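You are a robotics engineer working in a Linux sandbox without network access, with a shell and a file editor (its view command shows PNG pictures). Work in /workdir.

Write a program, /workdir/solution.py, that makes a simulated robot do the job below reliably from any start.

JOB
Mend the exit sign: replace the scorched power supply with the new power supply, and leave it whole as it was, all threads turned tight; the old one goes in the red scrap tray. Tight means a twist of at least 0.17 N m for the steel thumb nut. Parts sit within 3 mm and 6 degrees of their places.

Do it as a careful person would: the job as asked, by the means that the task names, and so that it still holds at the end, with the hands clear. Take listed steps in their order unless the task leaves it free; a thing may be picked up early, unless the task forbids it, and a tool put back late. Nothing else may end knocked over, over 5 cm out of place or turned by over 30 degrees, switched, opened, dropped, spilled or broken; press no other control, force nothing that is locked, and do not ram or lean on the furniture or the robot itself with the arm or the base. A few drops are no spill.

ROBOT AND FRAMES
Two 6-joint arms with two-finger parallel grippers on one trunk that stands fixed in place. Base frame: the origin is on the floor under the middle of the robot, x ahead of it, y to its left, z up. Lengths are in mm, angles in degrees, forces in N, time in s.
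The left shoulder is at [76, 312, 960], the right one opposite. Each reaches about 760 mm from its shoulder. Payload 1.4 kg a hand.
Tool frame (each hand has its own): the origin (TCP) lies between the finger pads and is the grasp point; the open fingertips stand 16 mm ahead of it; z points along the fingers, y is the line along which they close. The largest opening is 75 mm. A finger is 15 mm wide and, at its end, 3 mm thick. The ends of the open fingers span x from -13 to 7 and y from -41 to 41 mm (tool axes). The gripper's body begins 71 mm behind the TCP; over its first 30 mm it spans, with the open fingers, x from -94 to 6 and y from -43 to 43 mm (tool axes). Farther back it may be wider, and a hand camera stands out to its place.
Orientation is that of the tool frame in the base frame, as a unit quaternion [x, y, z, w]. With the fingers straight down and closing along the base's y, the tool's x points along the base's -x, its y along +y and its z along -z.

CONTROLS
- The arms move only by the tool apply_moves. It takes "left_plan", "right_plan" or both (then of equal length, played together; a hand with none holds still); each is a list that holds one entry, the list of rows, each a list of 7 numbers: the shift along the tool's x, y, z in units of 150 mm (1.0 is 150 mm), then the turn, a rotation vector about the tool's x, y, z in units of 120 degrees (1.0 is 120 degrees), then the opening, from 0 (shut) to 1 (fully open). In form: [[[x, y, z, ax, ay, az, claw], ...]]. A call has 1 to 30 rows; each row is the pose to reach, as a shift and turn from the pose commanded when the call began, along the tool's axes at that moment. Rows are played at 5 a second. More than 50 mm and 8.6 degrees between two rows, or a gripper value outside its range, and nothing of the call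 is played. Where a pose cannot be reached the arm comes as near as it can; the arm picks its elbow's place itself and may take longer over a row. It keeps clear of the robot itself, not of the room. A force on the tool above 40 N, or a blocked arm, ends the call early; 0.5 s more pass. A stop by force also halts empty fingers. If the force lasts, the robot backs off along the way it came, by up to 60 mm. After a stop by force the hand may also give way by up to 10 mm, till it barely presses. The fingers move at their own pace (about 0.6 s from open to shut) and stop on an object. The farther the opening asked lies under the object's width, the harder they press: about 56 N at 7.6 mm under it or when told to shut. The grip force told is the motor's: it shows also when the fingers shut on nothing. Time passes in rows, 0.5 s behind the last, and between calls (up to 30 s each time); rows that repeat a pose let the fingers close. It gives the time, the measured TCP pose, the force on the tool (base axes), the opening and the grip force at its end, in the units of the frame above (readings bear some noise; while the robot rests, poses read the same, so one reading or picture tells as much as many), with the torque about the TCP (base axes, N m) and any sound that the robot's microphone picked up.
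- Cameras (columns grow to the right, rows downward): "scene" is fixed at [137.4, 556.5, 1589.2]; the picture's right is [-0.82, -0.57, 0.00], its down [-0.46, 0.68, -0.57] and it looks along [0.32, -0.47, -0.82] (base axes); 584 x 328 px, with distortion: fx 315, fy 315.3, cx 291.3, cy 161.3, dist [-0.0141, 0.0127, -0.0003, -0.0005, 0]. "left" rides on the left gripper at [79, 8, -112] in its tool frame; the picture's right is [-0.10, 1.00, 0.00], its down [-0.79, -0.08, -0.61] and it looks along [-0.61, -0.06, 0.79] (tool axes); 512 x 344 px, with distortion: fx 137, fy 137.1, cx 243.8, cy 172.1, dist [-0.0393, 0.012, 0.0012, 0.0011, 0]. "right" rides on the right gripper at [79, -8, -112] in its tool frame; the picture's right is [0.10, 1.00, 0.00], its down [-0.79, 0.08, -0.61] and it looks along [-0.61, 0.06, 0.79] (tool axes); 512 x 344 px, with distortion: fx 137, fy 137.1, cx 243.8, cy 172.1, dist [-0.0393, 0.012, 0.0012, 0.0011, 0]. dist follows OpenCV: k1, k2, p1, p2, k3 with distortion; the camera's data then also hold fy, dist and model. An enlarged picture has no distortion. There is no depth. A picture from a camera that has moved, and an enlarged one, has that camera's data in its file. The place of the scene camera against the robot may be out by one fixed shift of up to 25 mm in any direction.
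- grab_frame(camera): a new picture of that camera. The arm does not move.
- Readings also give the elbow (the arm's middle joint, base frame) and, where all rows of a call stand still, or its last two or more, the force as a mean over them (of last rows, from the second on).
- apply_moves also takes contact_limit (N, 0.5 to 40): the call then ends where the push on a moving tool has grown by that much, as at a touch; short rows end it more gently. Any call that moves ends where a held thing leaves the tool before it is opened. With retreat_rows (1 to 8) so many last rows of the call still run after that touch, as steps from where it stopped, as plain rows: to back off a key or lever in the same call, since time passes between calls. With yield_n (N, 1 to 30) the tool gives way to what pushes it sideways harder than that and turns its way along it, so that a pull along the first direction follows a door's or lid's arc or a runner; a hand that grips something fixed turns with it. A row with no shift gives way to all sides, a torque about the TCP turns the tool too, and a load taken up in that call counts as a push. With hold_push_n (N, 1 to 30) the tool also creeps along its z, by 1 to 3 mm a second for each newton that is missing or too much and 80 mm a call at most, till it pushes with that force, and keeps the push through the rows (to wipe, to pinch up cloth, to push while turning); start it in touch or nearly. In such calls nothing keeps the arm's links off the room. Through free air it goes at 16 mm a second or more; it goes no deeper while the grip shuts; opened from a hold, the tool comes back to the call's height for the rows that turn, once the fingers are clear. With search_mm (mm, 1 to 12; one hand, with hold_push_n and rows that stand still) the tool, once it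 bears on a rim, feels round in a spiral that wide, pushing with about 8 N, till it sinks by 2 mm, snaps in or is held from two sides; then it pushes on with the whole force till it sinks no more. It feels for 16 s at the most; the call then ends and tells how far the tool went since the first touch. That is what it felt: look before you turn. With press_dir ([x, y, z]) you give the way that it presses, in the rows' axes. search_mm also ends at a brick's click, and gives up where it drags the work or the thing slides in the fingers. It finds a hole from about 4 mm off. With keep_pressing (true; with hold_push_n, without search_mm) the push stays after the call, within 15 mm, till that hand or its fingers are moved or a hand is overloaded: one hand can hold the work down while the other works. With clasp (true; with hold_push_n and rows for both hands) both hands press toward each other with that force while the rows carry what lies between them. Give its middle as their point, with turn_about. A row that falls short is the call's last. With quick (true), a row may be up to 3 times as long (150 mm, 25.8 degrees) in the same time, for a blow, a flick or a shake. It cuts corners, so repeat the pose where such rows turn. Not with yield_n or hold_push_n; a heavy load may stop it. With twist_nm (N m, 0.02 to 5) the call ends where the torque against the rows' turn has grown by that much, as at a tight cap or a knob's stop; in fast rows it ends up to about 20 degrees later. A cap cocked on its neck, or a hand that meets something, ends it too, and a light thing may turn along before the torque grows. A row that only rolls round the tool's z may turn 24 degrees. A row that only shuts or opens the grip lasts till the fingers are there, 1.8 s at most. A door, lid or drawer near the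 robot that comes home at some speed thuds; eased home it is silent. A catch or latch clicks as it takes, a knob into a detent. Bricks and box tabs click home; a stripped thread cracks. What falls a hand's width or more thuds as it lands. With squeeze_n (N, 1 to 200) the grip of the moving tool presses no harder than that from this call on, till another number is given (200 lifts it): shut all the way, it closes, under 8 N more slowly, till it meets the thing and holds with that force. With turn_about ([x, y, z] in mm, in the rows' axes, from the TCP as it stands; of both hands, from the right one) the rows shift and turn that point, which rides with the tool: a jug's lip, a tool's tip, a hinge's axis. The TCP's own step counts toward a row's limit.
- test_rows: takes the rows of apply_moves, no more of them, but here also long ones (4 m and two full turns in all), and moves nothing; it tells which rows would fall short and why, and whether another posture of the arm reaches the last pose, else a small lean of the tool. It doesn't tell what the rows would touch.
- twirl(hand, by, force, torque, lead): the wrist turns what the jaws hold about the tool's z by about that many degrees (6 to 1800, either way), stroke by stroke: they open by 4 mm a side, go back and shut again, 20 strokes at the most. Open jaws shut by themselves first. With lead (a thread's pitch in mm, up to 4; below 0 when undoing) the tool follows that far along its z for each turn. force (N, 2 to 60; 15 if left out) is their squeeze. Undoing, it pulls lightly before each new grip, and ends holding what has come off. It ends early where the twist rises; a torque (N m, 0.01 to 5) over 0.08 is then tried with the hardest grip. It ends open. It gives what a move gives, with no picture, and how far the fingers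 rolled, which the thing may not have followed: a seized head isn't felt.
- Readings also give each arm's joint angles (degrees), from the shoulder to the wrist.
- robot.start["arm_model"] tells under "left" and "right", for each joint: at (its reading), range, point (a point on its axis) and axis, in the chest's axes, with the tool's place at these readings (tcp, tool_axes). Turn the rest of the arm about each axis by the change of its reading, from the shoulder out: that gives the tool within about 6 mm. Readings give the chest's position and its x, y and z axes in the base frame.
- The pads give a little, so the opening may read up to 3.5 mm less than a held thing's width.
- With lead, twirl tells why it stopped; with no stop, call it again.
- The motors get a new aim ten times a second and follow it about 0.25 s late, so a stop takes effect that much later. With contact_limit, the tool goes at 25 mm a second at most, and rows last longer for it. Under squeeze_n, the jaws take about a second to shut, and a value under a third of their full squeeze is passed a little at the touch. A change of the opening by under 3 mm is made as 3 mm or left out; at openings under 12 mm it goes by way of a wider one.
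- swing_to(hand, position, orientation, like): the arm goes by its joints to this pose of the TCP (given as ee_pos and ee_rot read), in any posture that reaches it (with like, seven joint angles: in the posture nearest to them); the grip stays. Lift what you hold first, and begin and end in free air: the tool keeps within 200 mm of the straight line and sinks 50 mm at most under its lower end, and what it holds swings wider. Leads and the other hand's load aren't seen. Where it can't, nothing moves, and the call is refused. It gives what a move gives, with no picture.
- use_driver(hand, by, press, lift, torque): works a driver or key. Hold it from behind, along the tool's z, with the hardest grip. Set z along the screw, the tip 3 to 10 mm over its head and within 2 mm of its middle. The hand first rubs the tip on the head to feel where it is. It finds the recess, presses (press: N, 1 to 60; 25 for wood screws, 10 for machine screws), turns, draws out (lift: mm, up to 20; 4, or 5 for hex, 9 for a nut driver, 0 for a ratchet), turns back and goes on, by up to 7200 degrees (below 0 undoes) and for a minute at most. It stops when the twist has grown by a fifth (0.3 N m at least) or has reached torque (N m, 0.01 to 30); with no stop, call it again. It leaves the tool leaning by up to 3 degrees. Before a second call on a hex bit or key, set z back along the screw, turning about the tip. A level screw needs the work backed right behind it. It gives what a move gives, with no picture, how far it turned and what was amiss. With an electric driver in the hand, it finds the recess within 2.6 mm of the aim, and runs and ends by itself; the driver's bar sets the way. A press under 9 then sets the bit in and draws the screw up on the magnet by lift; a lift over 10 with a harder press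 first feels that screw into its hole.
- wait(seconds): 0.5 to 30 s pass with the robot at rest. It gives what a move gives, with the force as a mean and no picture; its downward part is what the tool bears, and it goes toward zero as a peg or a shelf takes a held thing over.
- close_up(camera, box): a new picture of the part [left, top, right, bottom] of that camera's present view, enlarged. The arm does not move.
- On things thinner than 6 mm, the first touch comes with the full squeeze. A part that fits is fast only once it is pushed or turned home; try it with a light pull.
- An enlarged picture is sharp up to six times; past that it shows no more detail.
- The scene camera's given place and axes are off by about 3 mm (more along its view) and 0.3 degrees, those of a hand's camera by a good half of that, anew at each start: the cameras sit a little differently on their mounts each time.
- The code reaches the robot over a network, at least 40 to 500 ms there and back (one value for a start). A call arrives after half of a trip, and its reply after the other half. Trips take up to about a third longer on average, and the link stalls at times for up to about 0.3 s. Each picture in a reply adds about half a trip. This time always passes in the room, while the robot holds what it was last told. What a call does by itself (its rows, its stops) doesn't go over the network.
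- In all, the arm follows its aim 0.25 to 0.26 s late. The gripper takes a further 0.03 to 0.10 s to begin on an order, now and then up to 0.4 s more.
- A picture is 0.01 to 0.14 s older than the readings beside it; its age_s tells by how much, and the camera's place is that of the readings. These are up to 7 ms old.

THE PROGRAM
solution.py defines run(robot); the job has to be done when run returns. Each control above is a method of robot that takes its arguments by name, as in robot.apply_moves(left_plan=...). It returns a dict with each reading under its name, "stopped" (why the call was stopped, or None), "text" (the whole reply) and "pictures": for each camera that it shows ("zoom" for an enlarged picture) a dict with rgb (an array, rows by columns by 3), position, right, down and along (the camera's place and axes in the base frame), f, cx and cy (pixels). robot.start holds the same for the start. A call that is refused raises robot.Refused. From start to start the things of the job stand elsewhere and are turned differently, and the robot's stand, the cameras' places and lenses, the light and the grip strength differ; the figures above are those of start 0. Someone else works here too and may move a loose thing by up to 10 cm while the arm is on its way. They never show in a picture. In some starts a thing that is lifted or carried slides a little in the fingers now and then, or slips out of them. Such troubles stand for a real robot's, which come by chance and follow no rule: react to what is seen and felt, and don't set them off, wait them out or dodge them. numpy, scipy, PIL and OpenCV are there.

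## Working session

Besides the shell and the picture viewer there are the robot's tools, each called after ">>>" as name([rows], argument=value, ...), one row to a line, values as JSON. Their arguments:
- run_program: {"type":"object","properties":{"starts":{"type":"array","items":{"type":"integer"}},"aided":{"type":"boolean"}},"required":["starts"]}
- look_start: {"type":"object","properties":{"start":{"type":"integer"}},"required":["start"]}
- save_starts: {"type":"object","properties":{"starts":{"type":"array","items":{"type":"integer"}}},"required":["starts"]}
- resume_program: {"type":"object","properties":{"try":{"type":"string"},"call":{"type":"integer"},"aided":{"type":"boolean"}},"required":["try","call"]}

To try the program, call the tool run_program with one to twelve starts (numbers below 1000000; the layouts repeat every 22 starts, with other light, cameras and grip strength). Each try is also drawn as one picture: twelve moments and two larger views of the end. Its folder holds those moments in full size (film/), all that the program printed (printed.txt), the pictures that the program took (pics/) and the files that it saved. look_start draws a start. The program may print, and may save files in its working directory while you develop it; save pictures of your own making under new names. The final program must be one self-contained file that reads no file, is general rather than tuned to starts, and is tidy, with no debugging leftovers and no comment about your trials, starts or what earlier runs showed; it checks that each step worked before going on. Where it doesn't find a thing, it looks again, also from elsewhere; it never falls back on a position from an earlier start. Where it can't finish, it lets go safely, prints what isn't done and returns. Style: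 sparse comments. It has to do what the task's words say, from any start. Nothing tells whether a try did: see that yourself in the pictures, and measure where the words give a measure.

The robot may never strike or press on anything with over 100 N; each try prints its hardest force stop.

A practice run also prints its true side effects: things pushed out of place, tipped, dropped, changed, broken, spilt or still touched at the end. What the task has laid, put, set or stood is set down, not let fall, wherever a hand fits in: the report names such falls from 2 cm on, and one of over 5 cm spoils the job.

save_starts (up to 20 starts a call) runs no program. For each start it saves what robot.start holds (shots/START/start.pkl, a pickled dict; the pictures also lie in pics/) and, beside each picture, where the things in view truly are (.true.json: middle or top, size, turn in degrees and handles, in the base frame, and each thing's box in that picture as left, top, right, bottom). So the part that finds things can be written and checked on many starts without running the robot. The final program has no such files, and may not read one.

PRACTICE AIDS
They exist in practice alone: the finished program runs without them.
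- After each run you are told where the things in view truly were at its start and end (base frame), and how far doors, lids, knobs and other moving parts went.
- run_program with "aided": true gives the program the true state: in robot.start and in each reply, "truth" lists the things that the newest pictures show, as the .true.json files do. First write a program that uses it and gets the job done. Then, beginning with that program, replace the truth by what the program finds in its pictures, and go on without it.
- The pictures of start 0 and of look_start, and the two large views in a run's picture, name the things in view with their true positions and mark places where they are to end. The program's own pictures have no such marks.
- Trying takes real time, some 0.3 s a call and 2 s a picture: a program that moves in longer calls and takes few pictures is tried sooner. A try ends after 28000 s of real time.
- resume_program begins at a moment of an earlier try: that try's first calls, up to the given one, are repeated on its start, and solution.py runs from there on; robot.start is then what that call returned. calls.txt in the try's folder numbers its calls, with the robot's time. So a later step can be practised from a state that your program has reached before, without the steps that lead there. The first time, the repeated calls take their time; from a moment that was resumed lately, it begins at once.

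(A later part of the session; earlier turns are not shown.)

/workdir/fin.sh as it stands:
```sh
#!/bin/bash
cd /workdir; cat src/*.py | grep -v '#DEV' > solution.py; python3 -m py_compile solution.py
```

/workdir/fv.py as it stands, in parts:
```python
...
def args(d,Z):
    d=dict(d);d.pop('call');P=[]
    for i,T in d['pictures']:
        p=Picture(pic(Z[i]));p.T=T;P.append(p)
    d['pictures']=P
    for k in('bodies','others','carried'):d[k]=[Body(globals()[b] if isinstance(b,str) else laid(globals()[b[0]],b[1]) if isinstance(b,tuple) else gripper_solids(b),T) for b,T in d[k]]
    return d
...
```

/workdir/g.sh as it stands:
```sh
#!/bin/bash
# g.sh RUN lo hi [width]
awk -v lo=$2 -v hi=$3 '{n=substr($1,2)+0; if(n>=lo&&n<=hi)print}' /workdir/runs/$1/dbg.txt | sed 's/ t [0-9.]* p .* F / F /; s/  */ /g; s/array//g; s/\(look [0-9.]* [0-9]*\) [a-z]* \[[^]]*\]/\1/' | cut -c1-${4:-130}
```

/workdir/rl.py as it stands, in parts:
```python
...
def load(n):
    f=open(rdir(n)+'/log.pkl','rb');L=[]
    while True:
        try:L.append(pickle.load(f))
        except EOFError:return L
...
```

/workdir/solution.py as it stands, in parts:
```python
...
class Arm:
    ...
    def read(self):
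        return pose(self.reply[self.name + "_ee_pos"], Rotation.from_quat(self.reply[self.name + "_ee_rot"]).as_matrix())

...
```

```bash
cd /workdir && cat src/g_job.py
```

```text
# ---------------------------------------------------------------- the job

RETRIES = 7
VANTAGES = ((60, -150, 200), (290, -110, 200), (170, -50, 260))
SQUEEZE, HOOD_SQUEEZE = 40, 30
# The twist reading (N m) that leaves a nut well over 0.17 N m, the wrist's friction allowed for.
TIGHT = 0.34


class Job(Planner):
    def lookout(self, arm, target, place=(320, 250, 1020)):
        """Joint angles from which a hand, out of the other's way, looks at a point."""
        place = np.array(place) * (1, -arm.side, 1)
        way = apply(inv(arm.stand), target) - place
        nearer = max(norm(way[:2]) - 450, 0)
        pitch = np.clip(bearing((80 - way[2], 110 + norm(way[:2]) - nearer)) - 18, 15, 38)
        return arm.solve(arm.stand @ hand(place + nearer * unit(way * (1, 1, 0)), np.clip(bearing(way), -60, 60) - 90, pitch))

    def withdraw(self, arm, *others_goal):
        """Takes a hand to its lookout, which is the farther out the farther the other hand comes over."""
        other = self.other(arm)
        over = max(other.overreach(T) for T in (other.tool, *others_goal))
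        q = self.lookout(arm, (170 * arm.side, -20, 0))
        q[0] -= 0 if over < 70 else 24 if over < 160 else 48
        for _ in range(8):
            if arm.hull(arm.forward(q)[0], gripper_points(75))[:, 0].max() > arm.walls[0] - 22:
                q[0] += 8
        if np.abs(q - arm.q).max() > 4:
            self.travel(arm, arm.forward(q)[0])

    def withdraw_all(self, arms):
        for arm in sorted(arms, key=lambda arm: -arm.overreach(arm.tool)):
            self.withdraw(arm)
        for arm in arms:
            self.look(arm)

    def approach(self, arm, goal):
        self.withdraw(self.other(arm), goal)
        self.travel(arm, goal)

    def travel(self, arm, goal):
        if not arm.in_step:
            with contextlib.suppress(Trouble):
                arm.swing(arm.q)
        arm.correction = np.eye(4)
        arm.follow(self.route(arm, goal))
        if np.abs(arm.q_command - arm.q).max() > 3.5:
            arm.in_step = False
            raise Trouble(f"the {arm.name} hand has not got to its place")

    def get_bearings(self):
        for arm in self.arms:
            arm.set_base(np.eye(4))
            arm.swing(self.lookout(arm, (550, 0, 750)))
        for arm in self.arms:
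            self.calibrate(arm)
            for y in (-300, 300, 0, None):
                if self.find_sign(arm):
                    break
                if y is None:
                    raise Trouble(f"the {arm.name} hand's camera does not show the sign")
                arm.swing(self.lookout(arm, (600, y, 750), (350, 220, 1000)))
        self.survey()
        self.make_room()

    def survey(self):
        """Looks over the whole bench from both sides, and for whatever is missing."""
        free = [arm for arm in self.arms if not self.held(arm)]
        self.withdraw_all(free)
        views = [(arm, arm.picture(FLOOR_POINTS)) for arm in free]
        for part in self.parts:
            if not (part.found or self.find(part, views)):
                self.search(part, free)
        self.chart([picture for _, picture in views])
        dump_chart(self, "survey")  #DEV

    def search(self, part, arms):
        """Looks for a part from other places than the lookouts."""
        for (x, y, z), arm in itertools.product(VANTAGES, arms):
            tools = np.array([hand((arm.side * x, y, z), yaw * arm.side, pitch) for yaw in (15, 40, -10) for pitch in (25, 40)])
            with contextlib.suppress(Trouble):
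                self.approach(arm, tools[arm.strain(tools).argmin()])
                self.look(arm)
                if self.find(part, [(arm, arm.picture(FLOOR_POINTS))]):
                    return
        raise Trouble(f"the {part.name} is not to be seen")

    def recover(self):
        """Takes stock after a step has failed: frees the hands that carry nothing and looks round."""
        for arm in self.arms:
            arm.take(arm.robot.wait(seconds=0.5))
            arm.in_step = False
            for part in self.held(arm):
                if not part.fits(arm.width):
                    part.give_to(None)
                    part.found = False
            if not self.held(arm) and arm.opening == 0:
                arm.grip(min(arm.width + 12, 75))
        self.survey()

    def attempt(self, step, *arguments):
        self.failed_holds = []
        for tries_left in range(RETRIES, -1, -1):
            try:
                if tries_left < RETRIES and self.bare.any():
                    self.recover()
                return step(*arguments)
            except Trouble as trouble:
                dbg("TROUBLE", trouble)  #DEV
                if not tries_left:
                    raise

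    def make_room(self):
        self.reserved = []
        for part, goals in ((self.new, self.home_of), (self.hood, self.spots), (self.old, self.spots_in_tray)):
            self.reserve(part, self.plan(part, goals(part), but=[*self.nuts, *self.clamps, self.hood, self.old]))

    def home_of(self, part):
        yaws = range(0, 360, 15) if part.solids is NUT else [0]
        return np.array([part.home @ turn(z=yaw) for yaw in yaws]), np.zeros(len(yaws))

    def spot(self, arm, part, within):
        """Looks at a part at rest from a hand that is near it."""
        picture = self.look(arm, apply(part.T, part.points * 1.2))
        lean = 0.3 + tilt_of(part.T) // 4
        spread = (within, within, lean + (0.2 if picture.sure else 1.7), lean, lean, 0.1 if part.round else 5)
        if part.over_home(part.T) and picture.sure:
            spread = (1, 1, 3, 1, 1, 3)
            if part.solids is NUT:
                part.T, spread = shift(z=part.lift) @ part.home, (0.5, 0.6, 5, 0.3, 0.3, 0.1)
            elif part.lift < 4 and norm(gap(part.home, part.T)[3:]) < 8:
                part.T, spread = part.home, (0.6, 0.6, 2, 1, 1, 3)
        ranges = (spread, within), (3 * np.array(spread), within + 8)
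        if not (self.measure(part, [picture], *ranges)
                or self.measure(part, [arm.picture(apply(part.T, part.points * 1.3))], *ranges)):
            part.found = False
            raise Trouble(f"the {part.name} is not where it was")
        if part.solids is SUPPLY and self.read_label(picture):
            raise Trouble(f"the {part.name} lies the other way round")

    def reach(self, arm, part, grasp):
        """Brings the open fingers round a part."""
        arm.opening = part.opening
        top = max(part.rim - part.T[2, 3], 0) if part.over_home(part.T) else 0
        hover = shift(z=max(top, part.height) - part.grip_height + 26)
        self.approach(arm, hover @ part.T @ grasp)
        self.spot(arm, part, 12)
        arm.move(hover @ part.T @ grasp, part.T @ grasp)
        lead = np.zeros(3)
        for tries in range(8):
            self.spot(arm, part, 4)
            miss = gap(arm.tool, part.T @ grasp)[:3]
            dbg("reach", part.name, miss)  #DEV
            if norm(miss[:2]) < 3 and abs(miss[2]) < 2.5:
                return
            lead += np.clip(miss, -3, 3) * 0.4 * (tries > 0)
            arm.move(pose(lead) @ part.T @ grasp)
        raise Trouble(f"the fingers do not get round the {part.name}")

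    def check_hold(self, arm, part):
        if not part.fits(arm.width):
            raise Trouble(f"the {part.name} is not between the fingers")

    def take(self, arm, part, grasp):
        """Notes the part as held, squared up between the pads, and lifts it clear."""
        part.give_to(arm)
        part.place = as_pose(as_vector(part.place @ grasp) * (1, 1, 1, 0, 1, 0)) @ inv(grasp)
        part.place[1, 3] -= apply(part.place, (0, 0, part.grip_height))[1]
        free = max(part.rim * part.over_home(part.T), part.T[2, 3])
        # The soft arm pulls the harder the higher it aims.
        for beyond in (14, 28, 44, 62, 75):
            arm.rise(free + beyond - part.T[2, 3], pace=5)
            self.check_hold(arm, part)
            if part.T[2, 3] > free + 6:
                return
        part.give_to(None)
        raise Trouble(f"the {part.name} does not come loose")

    def inspect(self, part):
        """Finds where a held part sits between the fingers, in which it may have slid or swung; False if it isn't seen."""
        self.check_hold(part.arm, part)
        picture = self.look(part.arm, apply(part.T, part.points * 1.2))
        pads = part.arm.tool @ shift(z=10)
        slid = [((3, 1, 4, 1, 5, 1), 6, pads @ turn(y=swing) @ inv(pads) @ shift(z=-drop))
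                for swing in (0, 10, -10) for drop in (0, 5, 10, 15) if drop < part.height - part.grip_height + 5]
        return self.measure(part, [picture], ((2, 0.5, 3, 0.7, 2.5, 0.7), 5), ((6, 1.5, 9, 3, 12, 3), 15), *slid[1:])

    def let_go(self, arm, part):
        part.give_to(None)
        top = max(part.T[2, 3] + part.height, part.rim * part.over_home(part.T))
        arm.move(shift(z=top + 32 - arm.tool[2, 3]) @ arm.tool, opening=part.opening)

    def set_down(self, part, place):
        arm = part.arm
        # The place stays barred if setting down there fails.
        self.reserved.append((None, Body(part.solids, place)))
        self.approach(arm, shift(z=38) @ place @ inv(part.place))
        seen = self.inspect(part)
        if place[2, 3] > 1:
            before = self.tray.T
            self.spot(arm, self.tray, 12)
            place = level(self.tray.T) @ inv(level(before)) @ place
        arm.move(*[shift(z=z) @ place @ inv(part.place) for z in (30, 8, 4, 2, 0, -2, -4)])
        show(arm, f"down {gap(place, part.T)}")  #DEV
        self.check_hold(arm, part)
        if part.T[2, 3] > place[2, 3] + (6 if seen else 22):
            arm.rise(20)
            raise Trouble(f"the place for the {part.name} is not free")
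        self.reserved.pop()
        T = level(part.T)
        self.let_go(arm, part)
        part.T = shift(z=place[2, 3] - T[2, 3]) @ T
        self.spot(arm, part, 6)

    def turn_over(self, part, place):
        """Lets a tipped part settle from a pose on its edge, and looks how it lies then."""
        arm = part.arm
        self.approach(arm, shift(z=30) @ place @ inv(part.place))
        self.look(arm)
        arm.move(*[shift(z=z) @ place @ inv(part.place) for z in (20, 0, -4)], pace=5)
        part.give_to(None)
        part.found = False
        arm.move(arm.tool @ shift(z=-35), shift(z=40) @ arm.tool @ shift(z=-45), opening=part.opening)
        self.survey()

    def feel_in(self, part, place):
        """Taps a part on its seat till it sinks, searching ever wider along the camera's line of sight."""
        arm = part.arm
        for tap in range(20):
            point, miss = part.T[:3, 3], gap(part.T, place)
            arc = arm.slopes(point)[:3, 1]
            if tap and part.solids is NUT:
                # The nut rests on the stud, and that height tells best how far it is from the camera.
                arc = apply(part.T, (0, 0, part.height)) - (arm.tool @ arm.mount)[:3, 3]
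            miss[:2] += (point[2] - part.rim) * arc[:2] / arc[2] + part.play * tap / 6 * np.sin(0.9 * tap) * unit(arm.tool[:2, 0])
            arm.tap(point, 0.7 * miss, max(part.rim, point[2] * (tap > 0)) + 2 + 2 * part.play, part.rim - 10)
            self.inspect(part)
            sunk = part.rim - part.T[2, 3]
            if sunk > min(0.5 * (part.rim - place[2, 3]), 4.5) + 1.5 * (part is self.hood):
                dbg("sunk", sunk, gap(part.T, place))  #DEV
                return
            dbg("tap", sunk, gap(part.T, place), tru(part))  #DEV
        raise Trouble(f"the {part.name} does not go into its seat")

    def seat(self, part, place):
        arm = part.arm
        arm.heard = ""
        self.approach(arm, shift(z=part.rim + 12 - place[2, 3]) @ place @ inv(part.place))
        if not self.inspect(part):
            raise Trouble(f"the {part.name} is not to be seen in the hand")
        arm.move(shift(z=part.rim + 5 - place[2, 3]) @ place @ inv(part.place))
        self.feel_in(part, place)
        for _ in range(5):
            arm.move(shift(z=(THREAD if part.solids is NUT else 0) - 3) @ place @ inv(part.place), pace=4)
            show(arm, f"down {gap(place, part.T)}")  #DEV
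            if part.solids is not CLAMP or part.lift < 4:
                break
            # It binds on the stud: ease it and line it up again.
            arm.move(shift(z=part.lift + 6) @ place @ inv(part.place), pace=3)
            self.inspect(part)
        if part is self.new:
            for push in (10, 18, 26, 32):
                arm.press(part.T[:3, 3], push)
                show(arm, f"push {push} {gap(place, part.T)}")  #DEV
                if "snap" in arm.heard:
                    break
            arm.press(part.T[:3, 3], 0)
        self.let_go(arm, part)
        part.loose = part is self.new and "snap" not in arm.heard
        self.spot(arm, part, 4)
        dbg("seated", gap(part.home, part.T), tru(part))  #DEV

    def carry(self, part, goals):
        for arm, grasp, place in self.plan(part, goals(part)):
            self.failed_holds.append((arm, grasp))
            if not part.arm:
                self.reach(arm, part, grasp)
                arm.grip(0, squeeze_n=HOOD_SQUEEZE if part is self.hood else SQUEEZE)
                self.check_hold(arm, part)
                self.take(arm, part, grasp)
            if part.over_home(place):
                self.seat(part, place)
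            elif tilt_of(place) > 30:
                self.turn_over(part, place)
            else:
                self.set_down(part, place)
            self.failed_holds.pop()
        self.reserved = [entry for entry in self.reserved if entry[0] is not part]

    def strokes(self, nut, way):
        """Turns a nut up (way 1) or down (way -1), in short pieces where it may get tight. Gives the arm after each."""
        arm, pitch, yaws = self.stroke(nut)
        yaws = yaws[::way]

        def tools(yaws, press=0):
            return [hand(apply(nut.T, (0, 0, nut.grip_height - press)), yaw, pitch) for yaw in yaws]

        outer = np.abs(yaws - 90 * np.sign(nut.home[0, 3])).argmin()
        self.reach(arm, nut, inv(nut.T) @ tools(yaws)[outer])
        arm.move(*tools(yaws[outer::-1]))
        for _ in range(int(4000 / np.ptp(yaws))):
            rest = yaws[1:]
            while len(rest):
                count = len(rest) if way > 0 or nut.lift > 1.6 else 4 if arm.twist < 0.14 else 1
                piece, rest = rest[:count], rest[count:]
                arm.move(*tools(piece, 1.5 * (way < 0)), opening=0, squeeze_n=SQUEEZE)
                self.check_hold(arm, nut)
                nut.T = shift(z=np.clip(nut.lift + way * len(piece) * STROKE_STEP / 360, 0, THREAD)) @ nut.home
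                dbg("stroke", arm.width, arm.twist, nut.lift, gap(tools(piece)[-1], arm.tool), tru(nut))  #DEV
                yield arm
            arm.move(*tools(yaws[::-1]), opening=nut.width + 12)
        raise Trouble(f"the {nut.name} turns without end")

    def unscrew(self, nut):
        for arm in self.strokes(nut, 1):
            if nut.lift > THREAD - 0.5:
                before = arm.tool
                arm.rise(9)
                if arm.tool[2, 3] - before[2, 3] > 5.5:
                    grasp = inv(nut.T) @ before
                    nut.T = arm.tool @ inv(grasp)
                    return self.take(arm, nut, grasp)
                arm.move(before)

    def screw_down(self, nut):
        arm = next(arm for arm in self.strokes(nut, -1) if arm.twist >= TIGHT)
        dbg("tight", arm.twist, arm.q_command - arm.q)  #DEV
        arm.press(nut.T[:3, 3], 0)
        self.let_go(arm, nut)
        if nut.lift > 1:
            self.spot(arm, nut, 6)
        dbg("screwed", gap(nut.home, nut.T), tru(nut))  #DEV
        if nut.lift > 2:
            raise Trouble(f"the {nut.name} is stuck above its seat")

    def take_off(self, part):
        if part.solids is NUT and part.is_home():
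            self.unscrew(part)
        if part.arm or Body(BOARD[:1]).distance(apply(part.T, part.points) * (1, 1, 0) + (0, 0, 5)).min() < 3:
            self.carry(part, self.spots)

    def scrap(self, part):
        def in_tray():
            return not part.arm and (np.abs(apply(inv(self.tray.T) @ part.T, part.points)) < (75, 58, 32)).all()

        if not in_tray():
            self.carry(part, self.spots_in_tray)
        if not in_tray():
            raise Trouble(f"the {part.name} does not lie in the tray")

    def put_in(self, part):
        if part.arm:
            self.carry(part, self.spots)
        for _ in range(2):
            if part.tipped:
                self.carry(part, self.spots_to_right)
        if not part.is_home() and not part.tipped:
            self.carry(part, self.home_of)
        if not part.is_home():
            raise Trouble(f"the {part.name} does not sit in its place")

    def finish(self):
        self.withdraw_all(self.arms)
        for part in (self.hood, *self.clamps, *self.nuts):
            part.T = part.home
            pictures = [arm.picture(apply(part.T, part.points * 1.3)) for arm in self.arms]
            if not (self.measure(part, pictures, ((1, 1, 1, 1, 1, 3), 4)) and part.is_home()):
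                raise Trouble(f"the {part.name} does not sit in its place")
            dbg("final", part.name, gap(part.home, part.T))  #DEV

    def steps(self):
        return [("find the sign, the new supply and the tray", self.get_bearings),
                *[(f"take off the {part.name}", self.take_off, part) for part in (*self.nuts, *self.clamps[::-1], self.hood)],
                ("put the scorched supply in the tray", self.scrap, self.old),
                *[(f"put in the {part.name}", self.put_in, part) for part in (self.new, self.hood, *self.clamps)],
                *[(f"{verb} the {nut.name}", step, nut) for nut in self.nuts[::-1]
                  for verb, step in (("put on", self.put_in), ("tighten", self.screw_down))],
                ("clear the hands and check the sign", self.finish)]

    def give_up(self):
        """Sets down what the hands hold, opens them and takes them out of the way."""
        for arm in self.arms:
            for part in self.held(arm):
                with contextlib.suppress(Trouble):
                    self.carry(part, self.spots)
                with contextlib.suppress(Trouble):
                    if part.arm:
                        arm.rise(-headroom(apply(part.T, part.points), self.heights()), pace=4)
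                part.give_to(None)
            with contextlib.suppress(Trouble):
                arm.grip(min(arm.width + 15, 75))
                self.withdraw(arm)


def run(robot):
    job = Job(robot)
    steps = job.steps()
    for done, (_, *step) in enumerate(steps):
        try:
            job.attempt(*step)
        except Trouble as trouble:
            job.give_up()
            print(f"Stopped: {trouble}. Not done: " + "; ".join(name for name, *_ in steps[done:]) + ".")
            return
    print("The exit sign is mended.")
```

```bash
cd /workdir && cp -r src old/src_0104f && ./fin.sh && (python3 -m pyflakes solution.py 2>&1 | head; python3 -m pycodestyle --max-line-length=120 solution.py 2>&1 | head -5); awk 'length>120' solution.py | wc -l; awk 'length>130' solution.py | wc -l; wc solution.py; cat tmp/ed.py; cat dev.py | head -70; cat sm.py
```

```text
python3.13: No module named pyflakes
python3.13: No module named pycodestyle
34
5
 1637 10187 82922 solution.py
def sub(f,a,b):
    f=f if '/' in f or f.endswith('.py') else [x for x in __import__('glob').glob('/workdir/src/*.py') if x.split('/')[-1][0]==f][0]
    s=open(f).read();assert s.count(a)==1,(f,a,s.count(a));open(f,'w').write(s.replace(a,b))
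def between(f,a,b,new):
    f=[x for x in __import__('glob').glob('/workdir/src/*.py') if x.split('/')[-1][0]==f][0]
    s=open(f).read();assert s.count(a)==1,(f,a,s.count(a));i=s.index(a);j=s.index(b,i+1) if b else len(s);open(f,'w').write(s[:i]+new+s[j:])


np.set_printoptions(precision=2,suppress=True,linewidth=200)
_dbg=open('dbg.txt','w')
_R=[None]
def dbg(*a):
    print(f'[{_R[0]._n-1 if _R[0] else 0}]',*[round(float(x),2) if isinstance(x,(float,np.floating)) else x for x in a],file=_dbg,flush=True)
def show(A,tag=''):
    L=A.reply;n=A.name
    dbg(tag,'t',L['time'],'p',A.tool[:3,3],'q',A.q.round(1),'lag',A.q_command-A.q,'F',L[n+'_contact_force'],'T',L[n+'_wrist_torque'],'w',L[n+'_width'],L[n+'_grasp_force'],L['stopped'] or '',*[(k,v) for k,v in L.items() if 'sound' in k or 'hear' in k])
_fits=open('fits.pkl','wb');_nfit=[0]
def logfit(a):
    def body(b):
        if len(b.solids)==1 and b.solids[0] is BENCH[0]:return 'PLAIN',b.T
        for k in('HOOD','CLAMP','NUT','SUPPLY','SCORCHED','TRAY','BENCH','BOARD','WALL'):
            if b.solids is globals().get(k):return k,b.T
        for k,m in(('CLAMP',BLACK),('NUT',STEEL),('SUPPLY',BLUE)):
            if b.solids[0].surfaces[-1]//2==m:return next((k,l) for l in LIES[m] if np.allclose(laid(globals()[k],l)[1].corners,b.solids[1].corners)),b.T
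        return float(2*abs(b.solids[-8].corners[0,1])),b.T
    d={k:v for k,v in a.items() if k!='self'}
    for k in('bodies','others','carried'):d[k]=[body(b) for b in d[k]]
    d['pictures']=[(p.id,p.T) for p in d['pictures']];d['call']=_R[0]._n-1
    _pk.dump(d,_fits);_fits.flush();_nfit[0]+=1;return _nfit[0]-1
def snap(F,tag='',*a):
    dbg(f'  fit{F.id}',tag,float(F.share),F.count,*a)
def tru(key):
    S=known_sign(_R[0])
    if not isinstance(key,str):return sorted(tru(key.name.split()[-1]),key=lambda t:norm(t[0]-key.T[:3,3]))[:1]
    return [(apply(inv(S),t['centre']).round(1).tolist(),round(float(wrap(t['yaw']-yaw_of(S)))),t['tilt']) for t in getattr(_R[0],'__dict__').get('truth',[]) if key in t['name'] and 'tilt' in t]
def _plain(o,memo):
    if isinstance(o,Logged):return ('@robot',)
    if isinstance(o,list):
        for k in('HOOD','CLAMP','NUT','SUPPLY','SCORCHED','TRAY'):
            if o is globals().get(k):return ('@g',k)
        return [_plain(x,memo) for x in o]
    if isinstance(o,tuple):return ('@t',[_plain(x,memo) for x in o])
    if isinstance(o,dict):return {k:_plain(v,memo) for k,v in o.items() if k not in('pictures','truth')}
    if hasattr(o,'__dict__') and type(o).__name__ in globals():
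        if id(o) in memo:return ('@ref',id(o))
        memo[id(o)]=1
        return ('@o',type(o).__name__,id(o),{k:_plain(v,memo) for k,v in o.__dict__.items() if k not in('rgb','features','debug')})
    return o
def _unplain(o,robot,memo):
    if isinstance(o,list):return [_unplain(x,robot,memo) for x in o]
    if isinstance(o,dict):return {k:_unplain(v,robot,memo) for k,v in o.items()}
    if isinstance(o,tuple):
        if o[0]=='@robot':return robot
        if o[0]=='@g':return globals()[o[1]]
        if o[0]=='@t':return tuple(_unplain(x,robot,memo) for x in o[1])
        if o[0]=='@ref':return memo[o[1]]
        x=memo[o[2]]=object.__new__(globals()[o[1]]);x.__dict__.update({k:_unplain(v,robot,memo) for k,v in o[3].items()});return x
    return o
def ckpt(tag,state):
    _pk.dump((_R[0]._n,_R[0].key,_plain(state,{})),open(f'ck_{_R[0]._n-1}_{tag}.pkl','wb'));dbg('CKPT',tag)
def restore(robot):
    import base64,zlib
    n,robot.key,s=_pk.loads(zlib.decompress(base64.b64decode(CKPT)));robot._n=n;return _unplain(s,robot,{})
def dump_chart(B,tag):
    im=np.stack([np.clip(B.heights()*3,0,255),B.bare*160,np.clip(B.clutter*2,0,255)],-1).astype(np.uint8)
    cv2.imwrite(f'chart_{_R[0]._n-1}_{tag}.png',np.ascontiguousarray(im.transpose(1,0,2)[::-1]))
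import sys,glob,re,numpy as np
for a in sys.argv[1:]:
  for d in sorted(glob.glob(f'/workdir/runs/{a}*')):
    L=open(d+'/dbg.txt').read().splitlines();taps=[];n=0;seat=[];low=[];ev=[];tight=[];lab=[];fin=[];lk=0;push=[]
    vec=lambda l:np.array(re.search(r'\] [a-z ]*\[([^\]]*)\]',l).group(1).split(),float)
    for l in L:
        w=l.split()
        if len(w)<2:continue
        if w[1]=='tap':n+=1
        if w[1]=='sunk':taps.append(n+1);n=0
        if w[1]=='seated':v=vec(l);seat.append(round(float(np.linalg.norm(v[:3])),1))
        if w[1]=='final':v=vec(l);fin.append(round(float(np.linalg.norm(v[:3])),1))
        if w[1]=='tight':tight.append(w[2])
        if w[1]=='push':push.append(w[2])
        if w[1]=='label':lab.append(round(float(w[2])-float(w[3]),2))
        if w[1] in('TROUBLE','FAILED'):ev.append(w[0]+' '.join(w[2:])[:70])
        if w[1]=='!!':ev.append(w[0]+' '.join(x for x in w[3:] if x!='None')[:60])
        m=re.match(r'\[\d+\] +fit(\d+) ([a-z ]+) ([\d.]+) (\d+)',l)
        if m and not m[2].startswith('find'):
            if m[2]=='look':lk+=float(m[3])<=0.62
            elif float(m[3])<0.62:low.append(f'{m[1]}:{m[2].split()[-1]}{m[3]}')
    print(d.split('/')[-1],'taps',*taps,'| seat',*seat,'| fin',*fin,'| tight',*tight,'| push',*push,'| label',*lab,'| badlooks',lk,'| low',*low[:10]);print('   ','; '.join(ev[:14]))
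    try:
        import pickle;f=open(d+'/log.pkl','rb');first={};out=[]
        while True:
            n,name,kw,r=pickle.load(f)
            for t in r.get('truth',[]):
                if 'centre' in t and ('leaflet' in t['name'] or 'red scrap' in t['name']):
                    c=np.array(t['centre']);m=np.linalg.norm(c-first.setdefault(t['name'],c))
                    if m>0.5:out.append(f"[{n}]{t['name'].split()[-1]} {m:.0f}");first[t['name']]=c
    except EOFError:
        if out:print('    moved',*out[:8])
```

```bash
cd /workdir && cat > lint.py <<'E'
import ast,collections
s=open('/workdir/solution.py').read();t=ast.parse(s)
loads=collections.Counter(n.id for n in ast.walk(t) if isinstance(n,ast.Name) and isinstance(n.ctx,ast.Load))
attrs=collections.Counter(n.attr for n in ast.walk(t) if isinstance(n,ast.Attribute) and isinstance(n.ctx,ast.Load))
for n in t.body:
    names=[]
    if isinstance(n,(ast.FunctionDef,ast.ClassDef)):names=[n.name]
    if isinstance(n,ast.Assign):names=[x.id for x in ast.walk(n.targets[0]) if isinstance(x,ast.Name)]
    if isinstance(n,(ast.Import,ast.ImportFrom)):names=[a.asname or a.name for a in n.names]
    for k in names:
        if not loads[k] and k!='run':print('unused global',k)
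for c in ast.walk(t):
    if isinstance(c,ast.ClassDef):
        for f in c.body:
            if isinstance(f,ast.FunctionDef) and not attrs[f.name] and not f.name.startswith('__'):print('unused method',c.name,f.name)
    if isinstance(c,ast.FunctionDef):
        st={n.id for n in ast.walk(c) if isinstance(n,ast.Name) and isinstance(n.ctx,ast.Store)}|{a.arg for a in c.args.args}
        ld={n.id for n in ast.walk(c) if isinstance(n,ast.Name) and isinstance(n.ctx,ast.Load)}
        for k in st-ld-{'_','self'}:print('unused local',c.name,k)
for n in ast.walk(t):
    if isinstance(n,ast.Attribute) and isinstance(n.ctx,ast.Store) and not attrs[n.attr]:print('unused attr',n.attr)
for i,l in enumerate(s.splitlines()):
    if len(l)>120:print(i+1,len(l),l.strip()[:60])
E
python3 lint.py
```

```text
125 126 solid.corners, solid.middle, solid.normals = apply(T, self.c
215 121 BENCH = [box(-1500, 1500, -205, 200, -20, 0, TABLE, traced=F
239 125 TRAY_RIM = np.array([(75, -51.5), (75, 51.5), (69, 57.5), (-
257 123 cuts = [[(x, side * (width / 2 + y), z) for x, y in ((front,
308 124 self.grip_height, self.grip_places = (0.6 * self.height, (0.
335 121 return self.found and not (self.arm or self.loose or self.ti
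439 131 inner, surface = (s - s % 2 * np.isin(s // 2, (WOOD, WHITE, 
446 131 & (depth[1] > -6 - 8 * pixel) & ((depth[2] > -2 - 4 * pixel)
583 121 return pose(self.reply[self.name + "_ee_pos"], Rotation.from
644 132 np.arcsin(np.clip(along[1], -1, 1)), -roll], -1)) * (self.si
647 126 """Where points that ride with the tool lie at a pose, and t
669 123 free = np.minimum(TRUNK.distance(apply(inv(self.stand), bulg
670 122 room = np.concatenate([np.minimum(q - self.limits[:, 0], sel
688 121 return np.concatenate([W @ gap(self.forward(q, e)[0], T) for
873 127 self.clamps = [Part(f"{side} end clamp", CLAMP, end, BLACK, 
915 123 green = cv2.morphologyEx(np.uint8((tint[..., 1] < -0.4) & (t
921 122 guesses = [pose(eye + scale * way) @ turn(z=yaw) @ shift(z=-
1000 127 fits = [Fit([picture], [Body(laid(part.shape, lie), T)], T, 
1025 136 consider(guess.lie, guess.T @ shift(z=part.height / 2 + 4) @
1034 130 patches = sorted(((*patch, arm) for arm, wide in views for p
1048 121 """Turns the supply's frame so that its label reads along x 
1052 122 seen = np.all([picture.shows(line) & np.isinf(cast(self.hand
1103 134 free = (self.bare | (widen(relief([part], below=5), 9) > 0))
1108 127 clear = room[cells(middles[:, None] + apply(turn(z=yaw), par
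1167 125 mistrust = sum(5 * np.exp(-norm(gap(failed, grasp)) / 40) fo
1169 121 table.append(effort(arm, places @ grasp) + (pitch - 20) ** 2
1201 121 bodies = [Body(part.solids, place)] + [Body(gripper_solids(p
1211 124 costs = np.maximum(arm.strain(tools), arm.strain(shift(z=20)
1221 121 """Joint angles up, across and down to a pose: as low as cle
1262 126 return arm.solve(arm.stand @ hand(place + nearer * unit(way 
1324 128 tools = np.array([hand((arm.side * x, y, z), yaw * arm.side,
1422 123 """Finds where a held part sits between the fingers, in whic
1476 130 miss[:2] += (point[2] - part.rim) * arc[:2] / arc[2] + part.
1605 126 *[(f"take off the {part.name}", self.take_off, part) for par
```

```bash
cd /workdir && ./g.sh 041_start67 60 76 230 | grep -v "fit" | head -30; cat > tmp/q1.py <<'E'
import pickle,numpy as np
np.set_printoptions(precision=1,suppress=True,linewidth=200)
f=open('/workdir/runs/041_start67/log.pkl','rb')
while True:
    try:n,name,kw,r=pickle.load(f)
    except EOFError:break
    if 61<=n<=76 and name!='close_up':
        print(n,name,[ (k,len(v[0])) for k,v in kw.items() if 'plan' in k],r.get('time'),r.get('stopped'),'R',r['right_ee_pos'],r['right_joint angles'],r['right_elbow'],r['right_contact_force'],'L',r['left_ee_pos'],r['left_elbow'])
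E
python3 tmp/q1.py
```

```text
[60] down [ 0.04 -2.86 -0.81 -0.49 0.06 0.15] F [-0.7, 0.4, 6.9] T [-0.02, -0.09, -0.02] w 22.4 35.3 
[62] CKPT s2_
[62] DONE take off the left thumb nut cpu 28.62 time 243.8
[62] stroke -166.93 right 20 [-49 98]
[62] route inf 48.53 300 0
[63] route inf 117.4 300 0
[64] TROUBLE the right hand has not got to its place
[67] route inf 117.41 300 0
[72] stroke -166.93 right 20 [-49 98]
[72] route inf 117.4 300 0
[76] reach right thumb nut [-0.17 -0.72 -0.31]
61 apply_moves [('left_plan', 7)] 243.8 None R [323.7, -251.2, 1033.5] [7.7, -13.2, 0.0, 104.9, 64.2, 79.5, -23.8] [20.0, -304.9, 1217.0] [-0.9, -1.5, -1.2] L [406.0, 162.3, 779.1] [211.9, 243.0, 1181.9]
63 apply_moves [('left_plan', 20)] 249.4 None R [323.7, -251.2, 1033.5] [7.7, -13.2, 0.0, 104.9, 64.2, 79.5, -23.8] [20.0, -304.9, 1217.0] [-0.1, -0.4, -1.3] L [293.4, 258.6, 1030.2] [29.1, 306.0, 1219.0]
64 apply_moves [('right_plan', 22)] 254.7 None R [525.6, -89.0, 854.3] [22.6, 55.5, 0.0, 50.7, 66.0, 70.5, -74.3] [279.2, -209.0, 1110.0] [-5.7, -2.6, -1.7] L [293.4, 258.6, 1030.2] [29.1, 306.0, 1219.0]
65 wait [] 256.0 None R [525.6, -89.0, 854.3] [22.6, 55.5, 0.0, 50.7, 66.0, 70.5, -74.3] [279.2, -209.0, 1110.0] [-5.2, -2.0, -0.4] L [293.4, 258.6, 1030.2] [29.1, 306.0, 1219.0]
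66 wait [] 257.2 None R [525.6, -89.0, 854.3] [22.6, 55.5, 0.0, 50.7, 66.0, 70.5, -74.3] [279.2, -209.0, 1110.0] [-5.1, -1.9, -0.1] L [293.4, 258.6, 1030.2] [29.1, 306.0, 1219.0]
67 swing_to [] 258.2 None R [526.7, -89.2, 854.0] [22.6, 55.6, 0.0, 50.7, 65.8, 70.5, -74.3] [280.0, -209.1, 1108.9] [2.8, 0.6, 0.9] L [293.4, 258.6, 1030.2] [29.1, 306.0, 1219.0]
68 apply_moves [('right_plan', 22)] 263.5 None R [325.3, -252.0, 1035.7] [7.6, -13.5, 0.0, 104.7, 63.9, 79.4, -24.5] [19.2, -305.1, 1216.9] [1.8, 0.5, 1.5] L [293.4, 258.6, 1030.2] [29.1, 306.0, 1219.0]
73 apply_moves [('right_plan', 22)] 271.0 None R [530.7, -87.0, 858.5] [22.6, 57.0, 0.0, 46.9, 67.9, 70.6, -74.2] [282.9, -206.8, 1104.0] [-4.4, -1.3, -0.9] L [293.4, 258.6, 1030.2] [29.1, 306.0, 1219.0]
75 apply_moves [('right_plan', 7)] 273.9 None R [529.5, -82.6, 827.3] [23.1, 58.8, 0.0, 50.8, 62.8, 70.3, -73.8] [286.0, -204.0, 1097.0] [0.6, -1.1, 0.8] L [293.4, 258.6, 1030.2] [29.1, 306.0, 1219.0]
```

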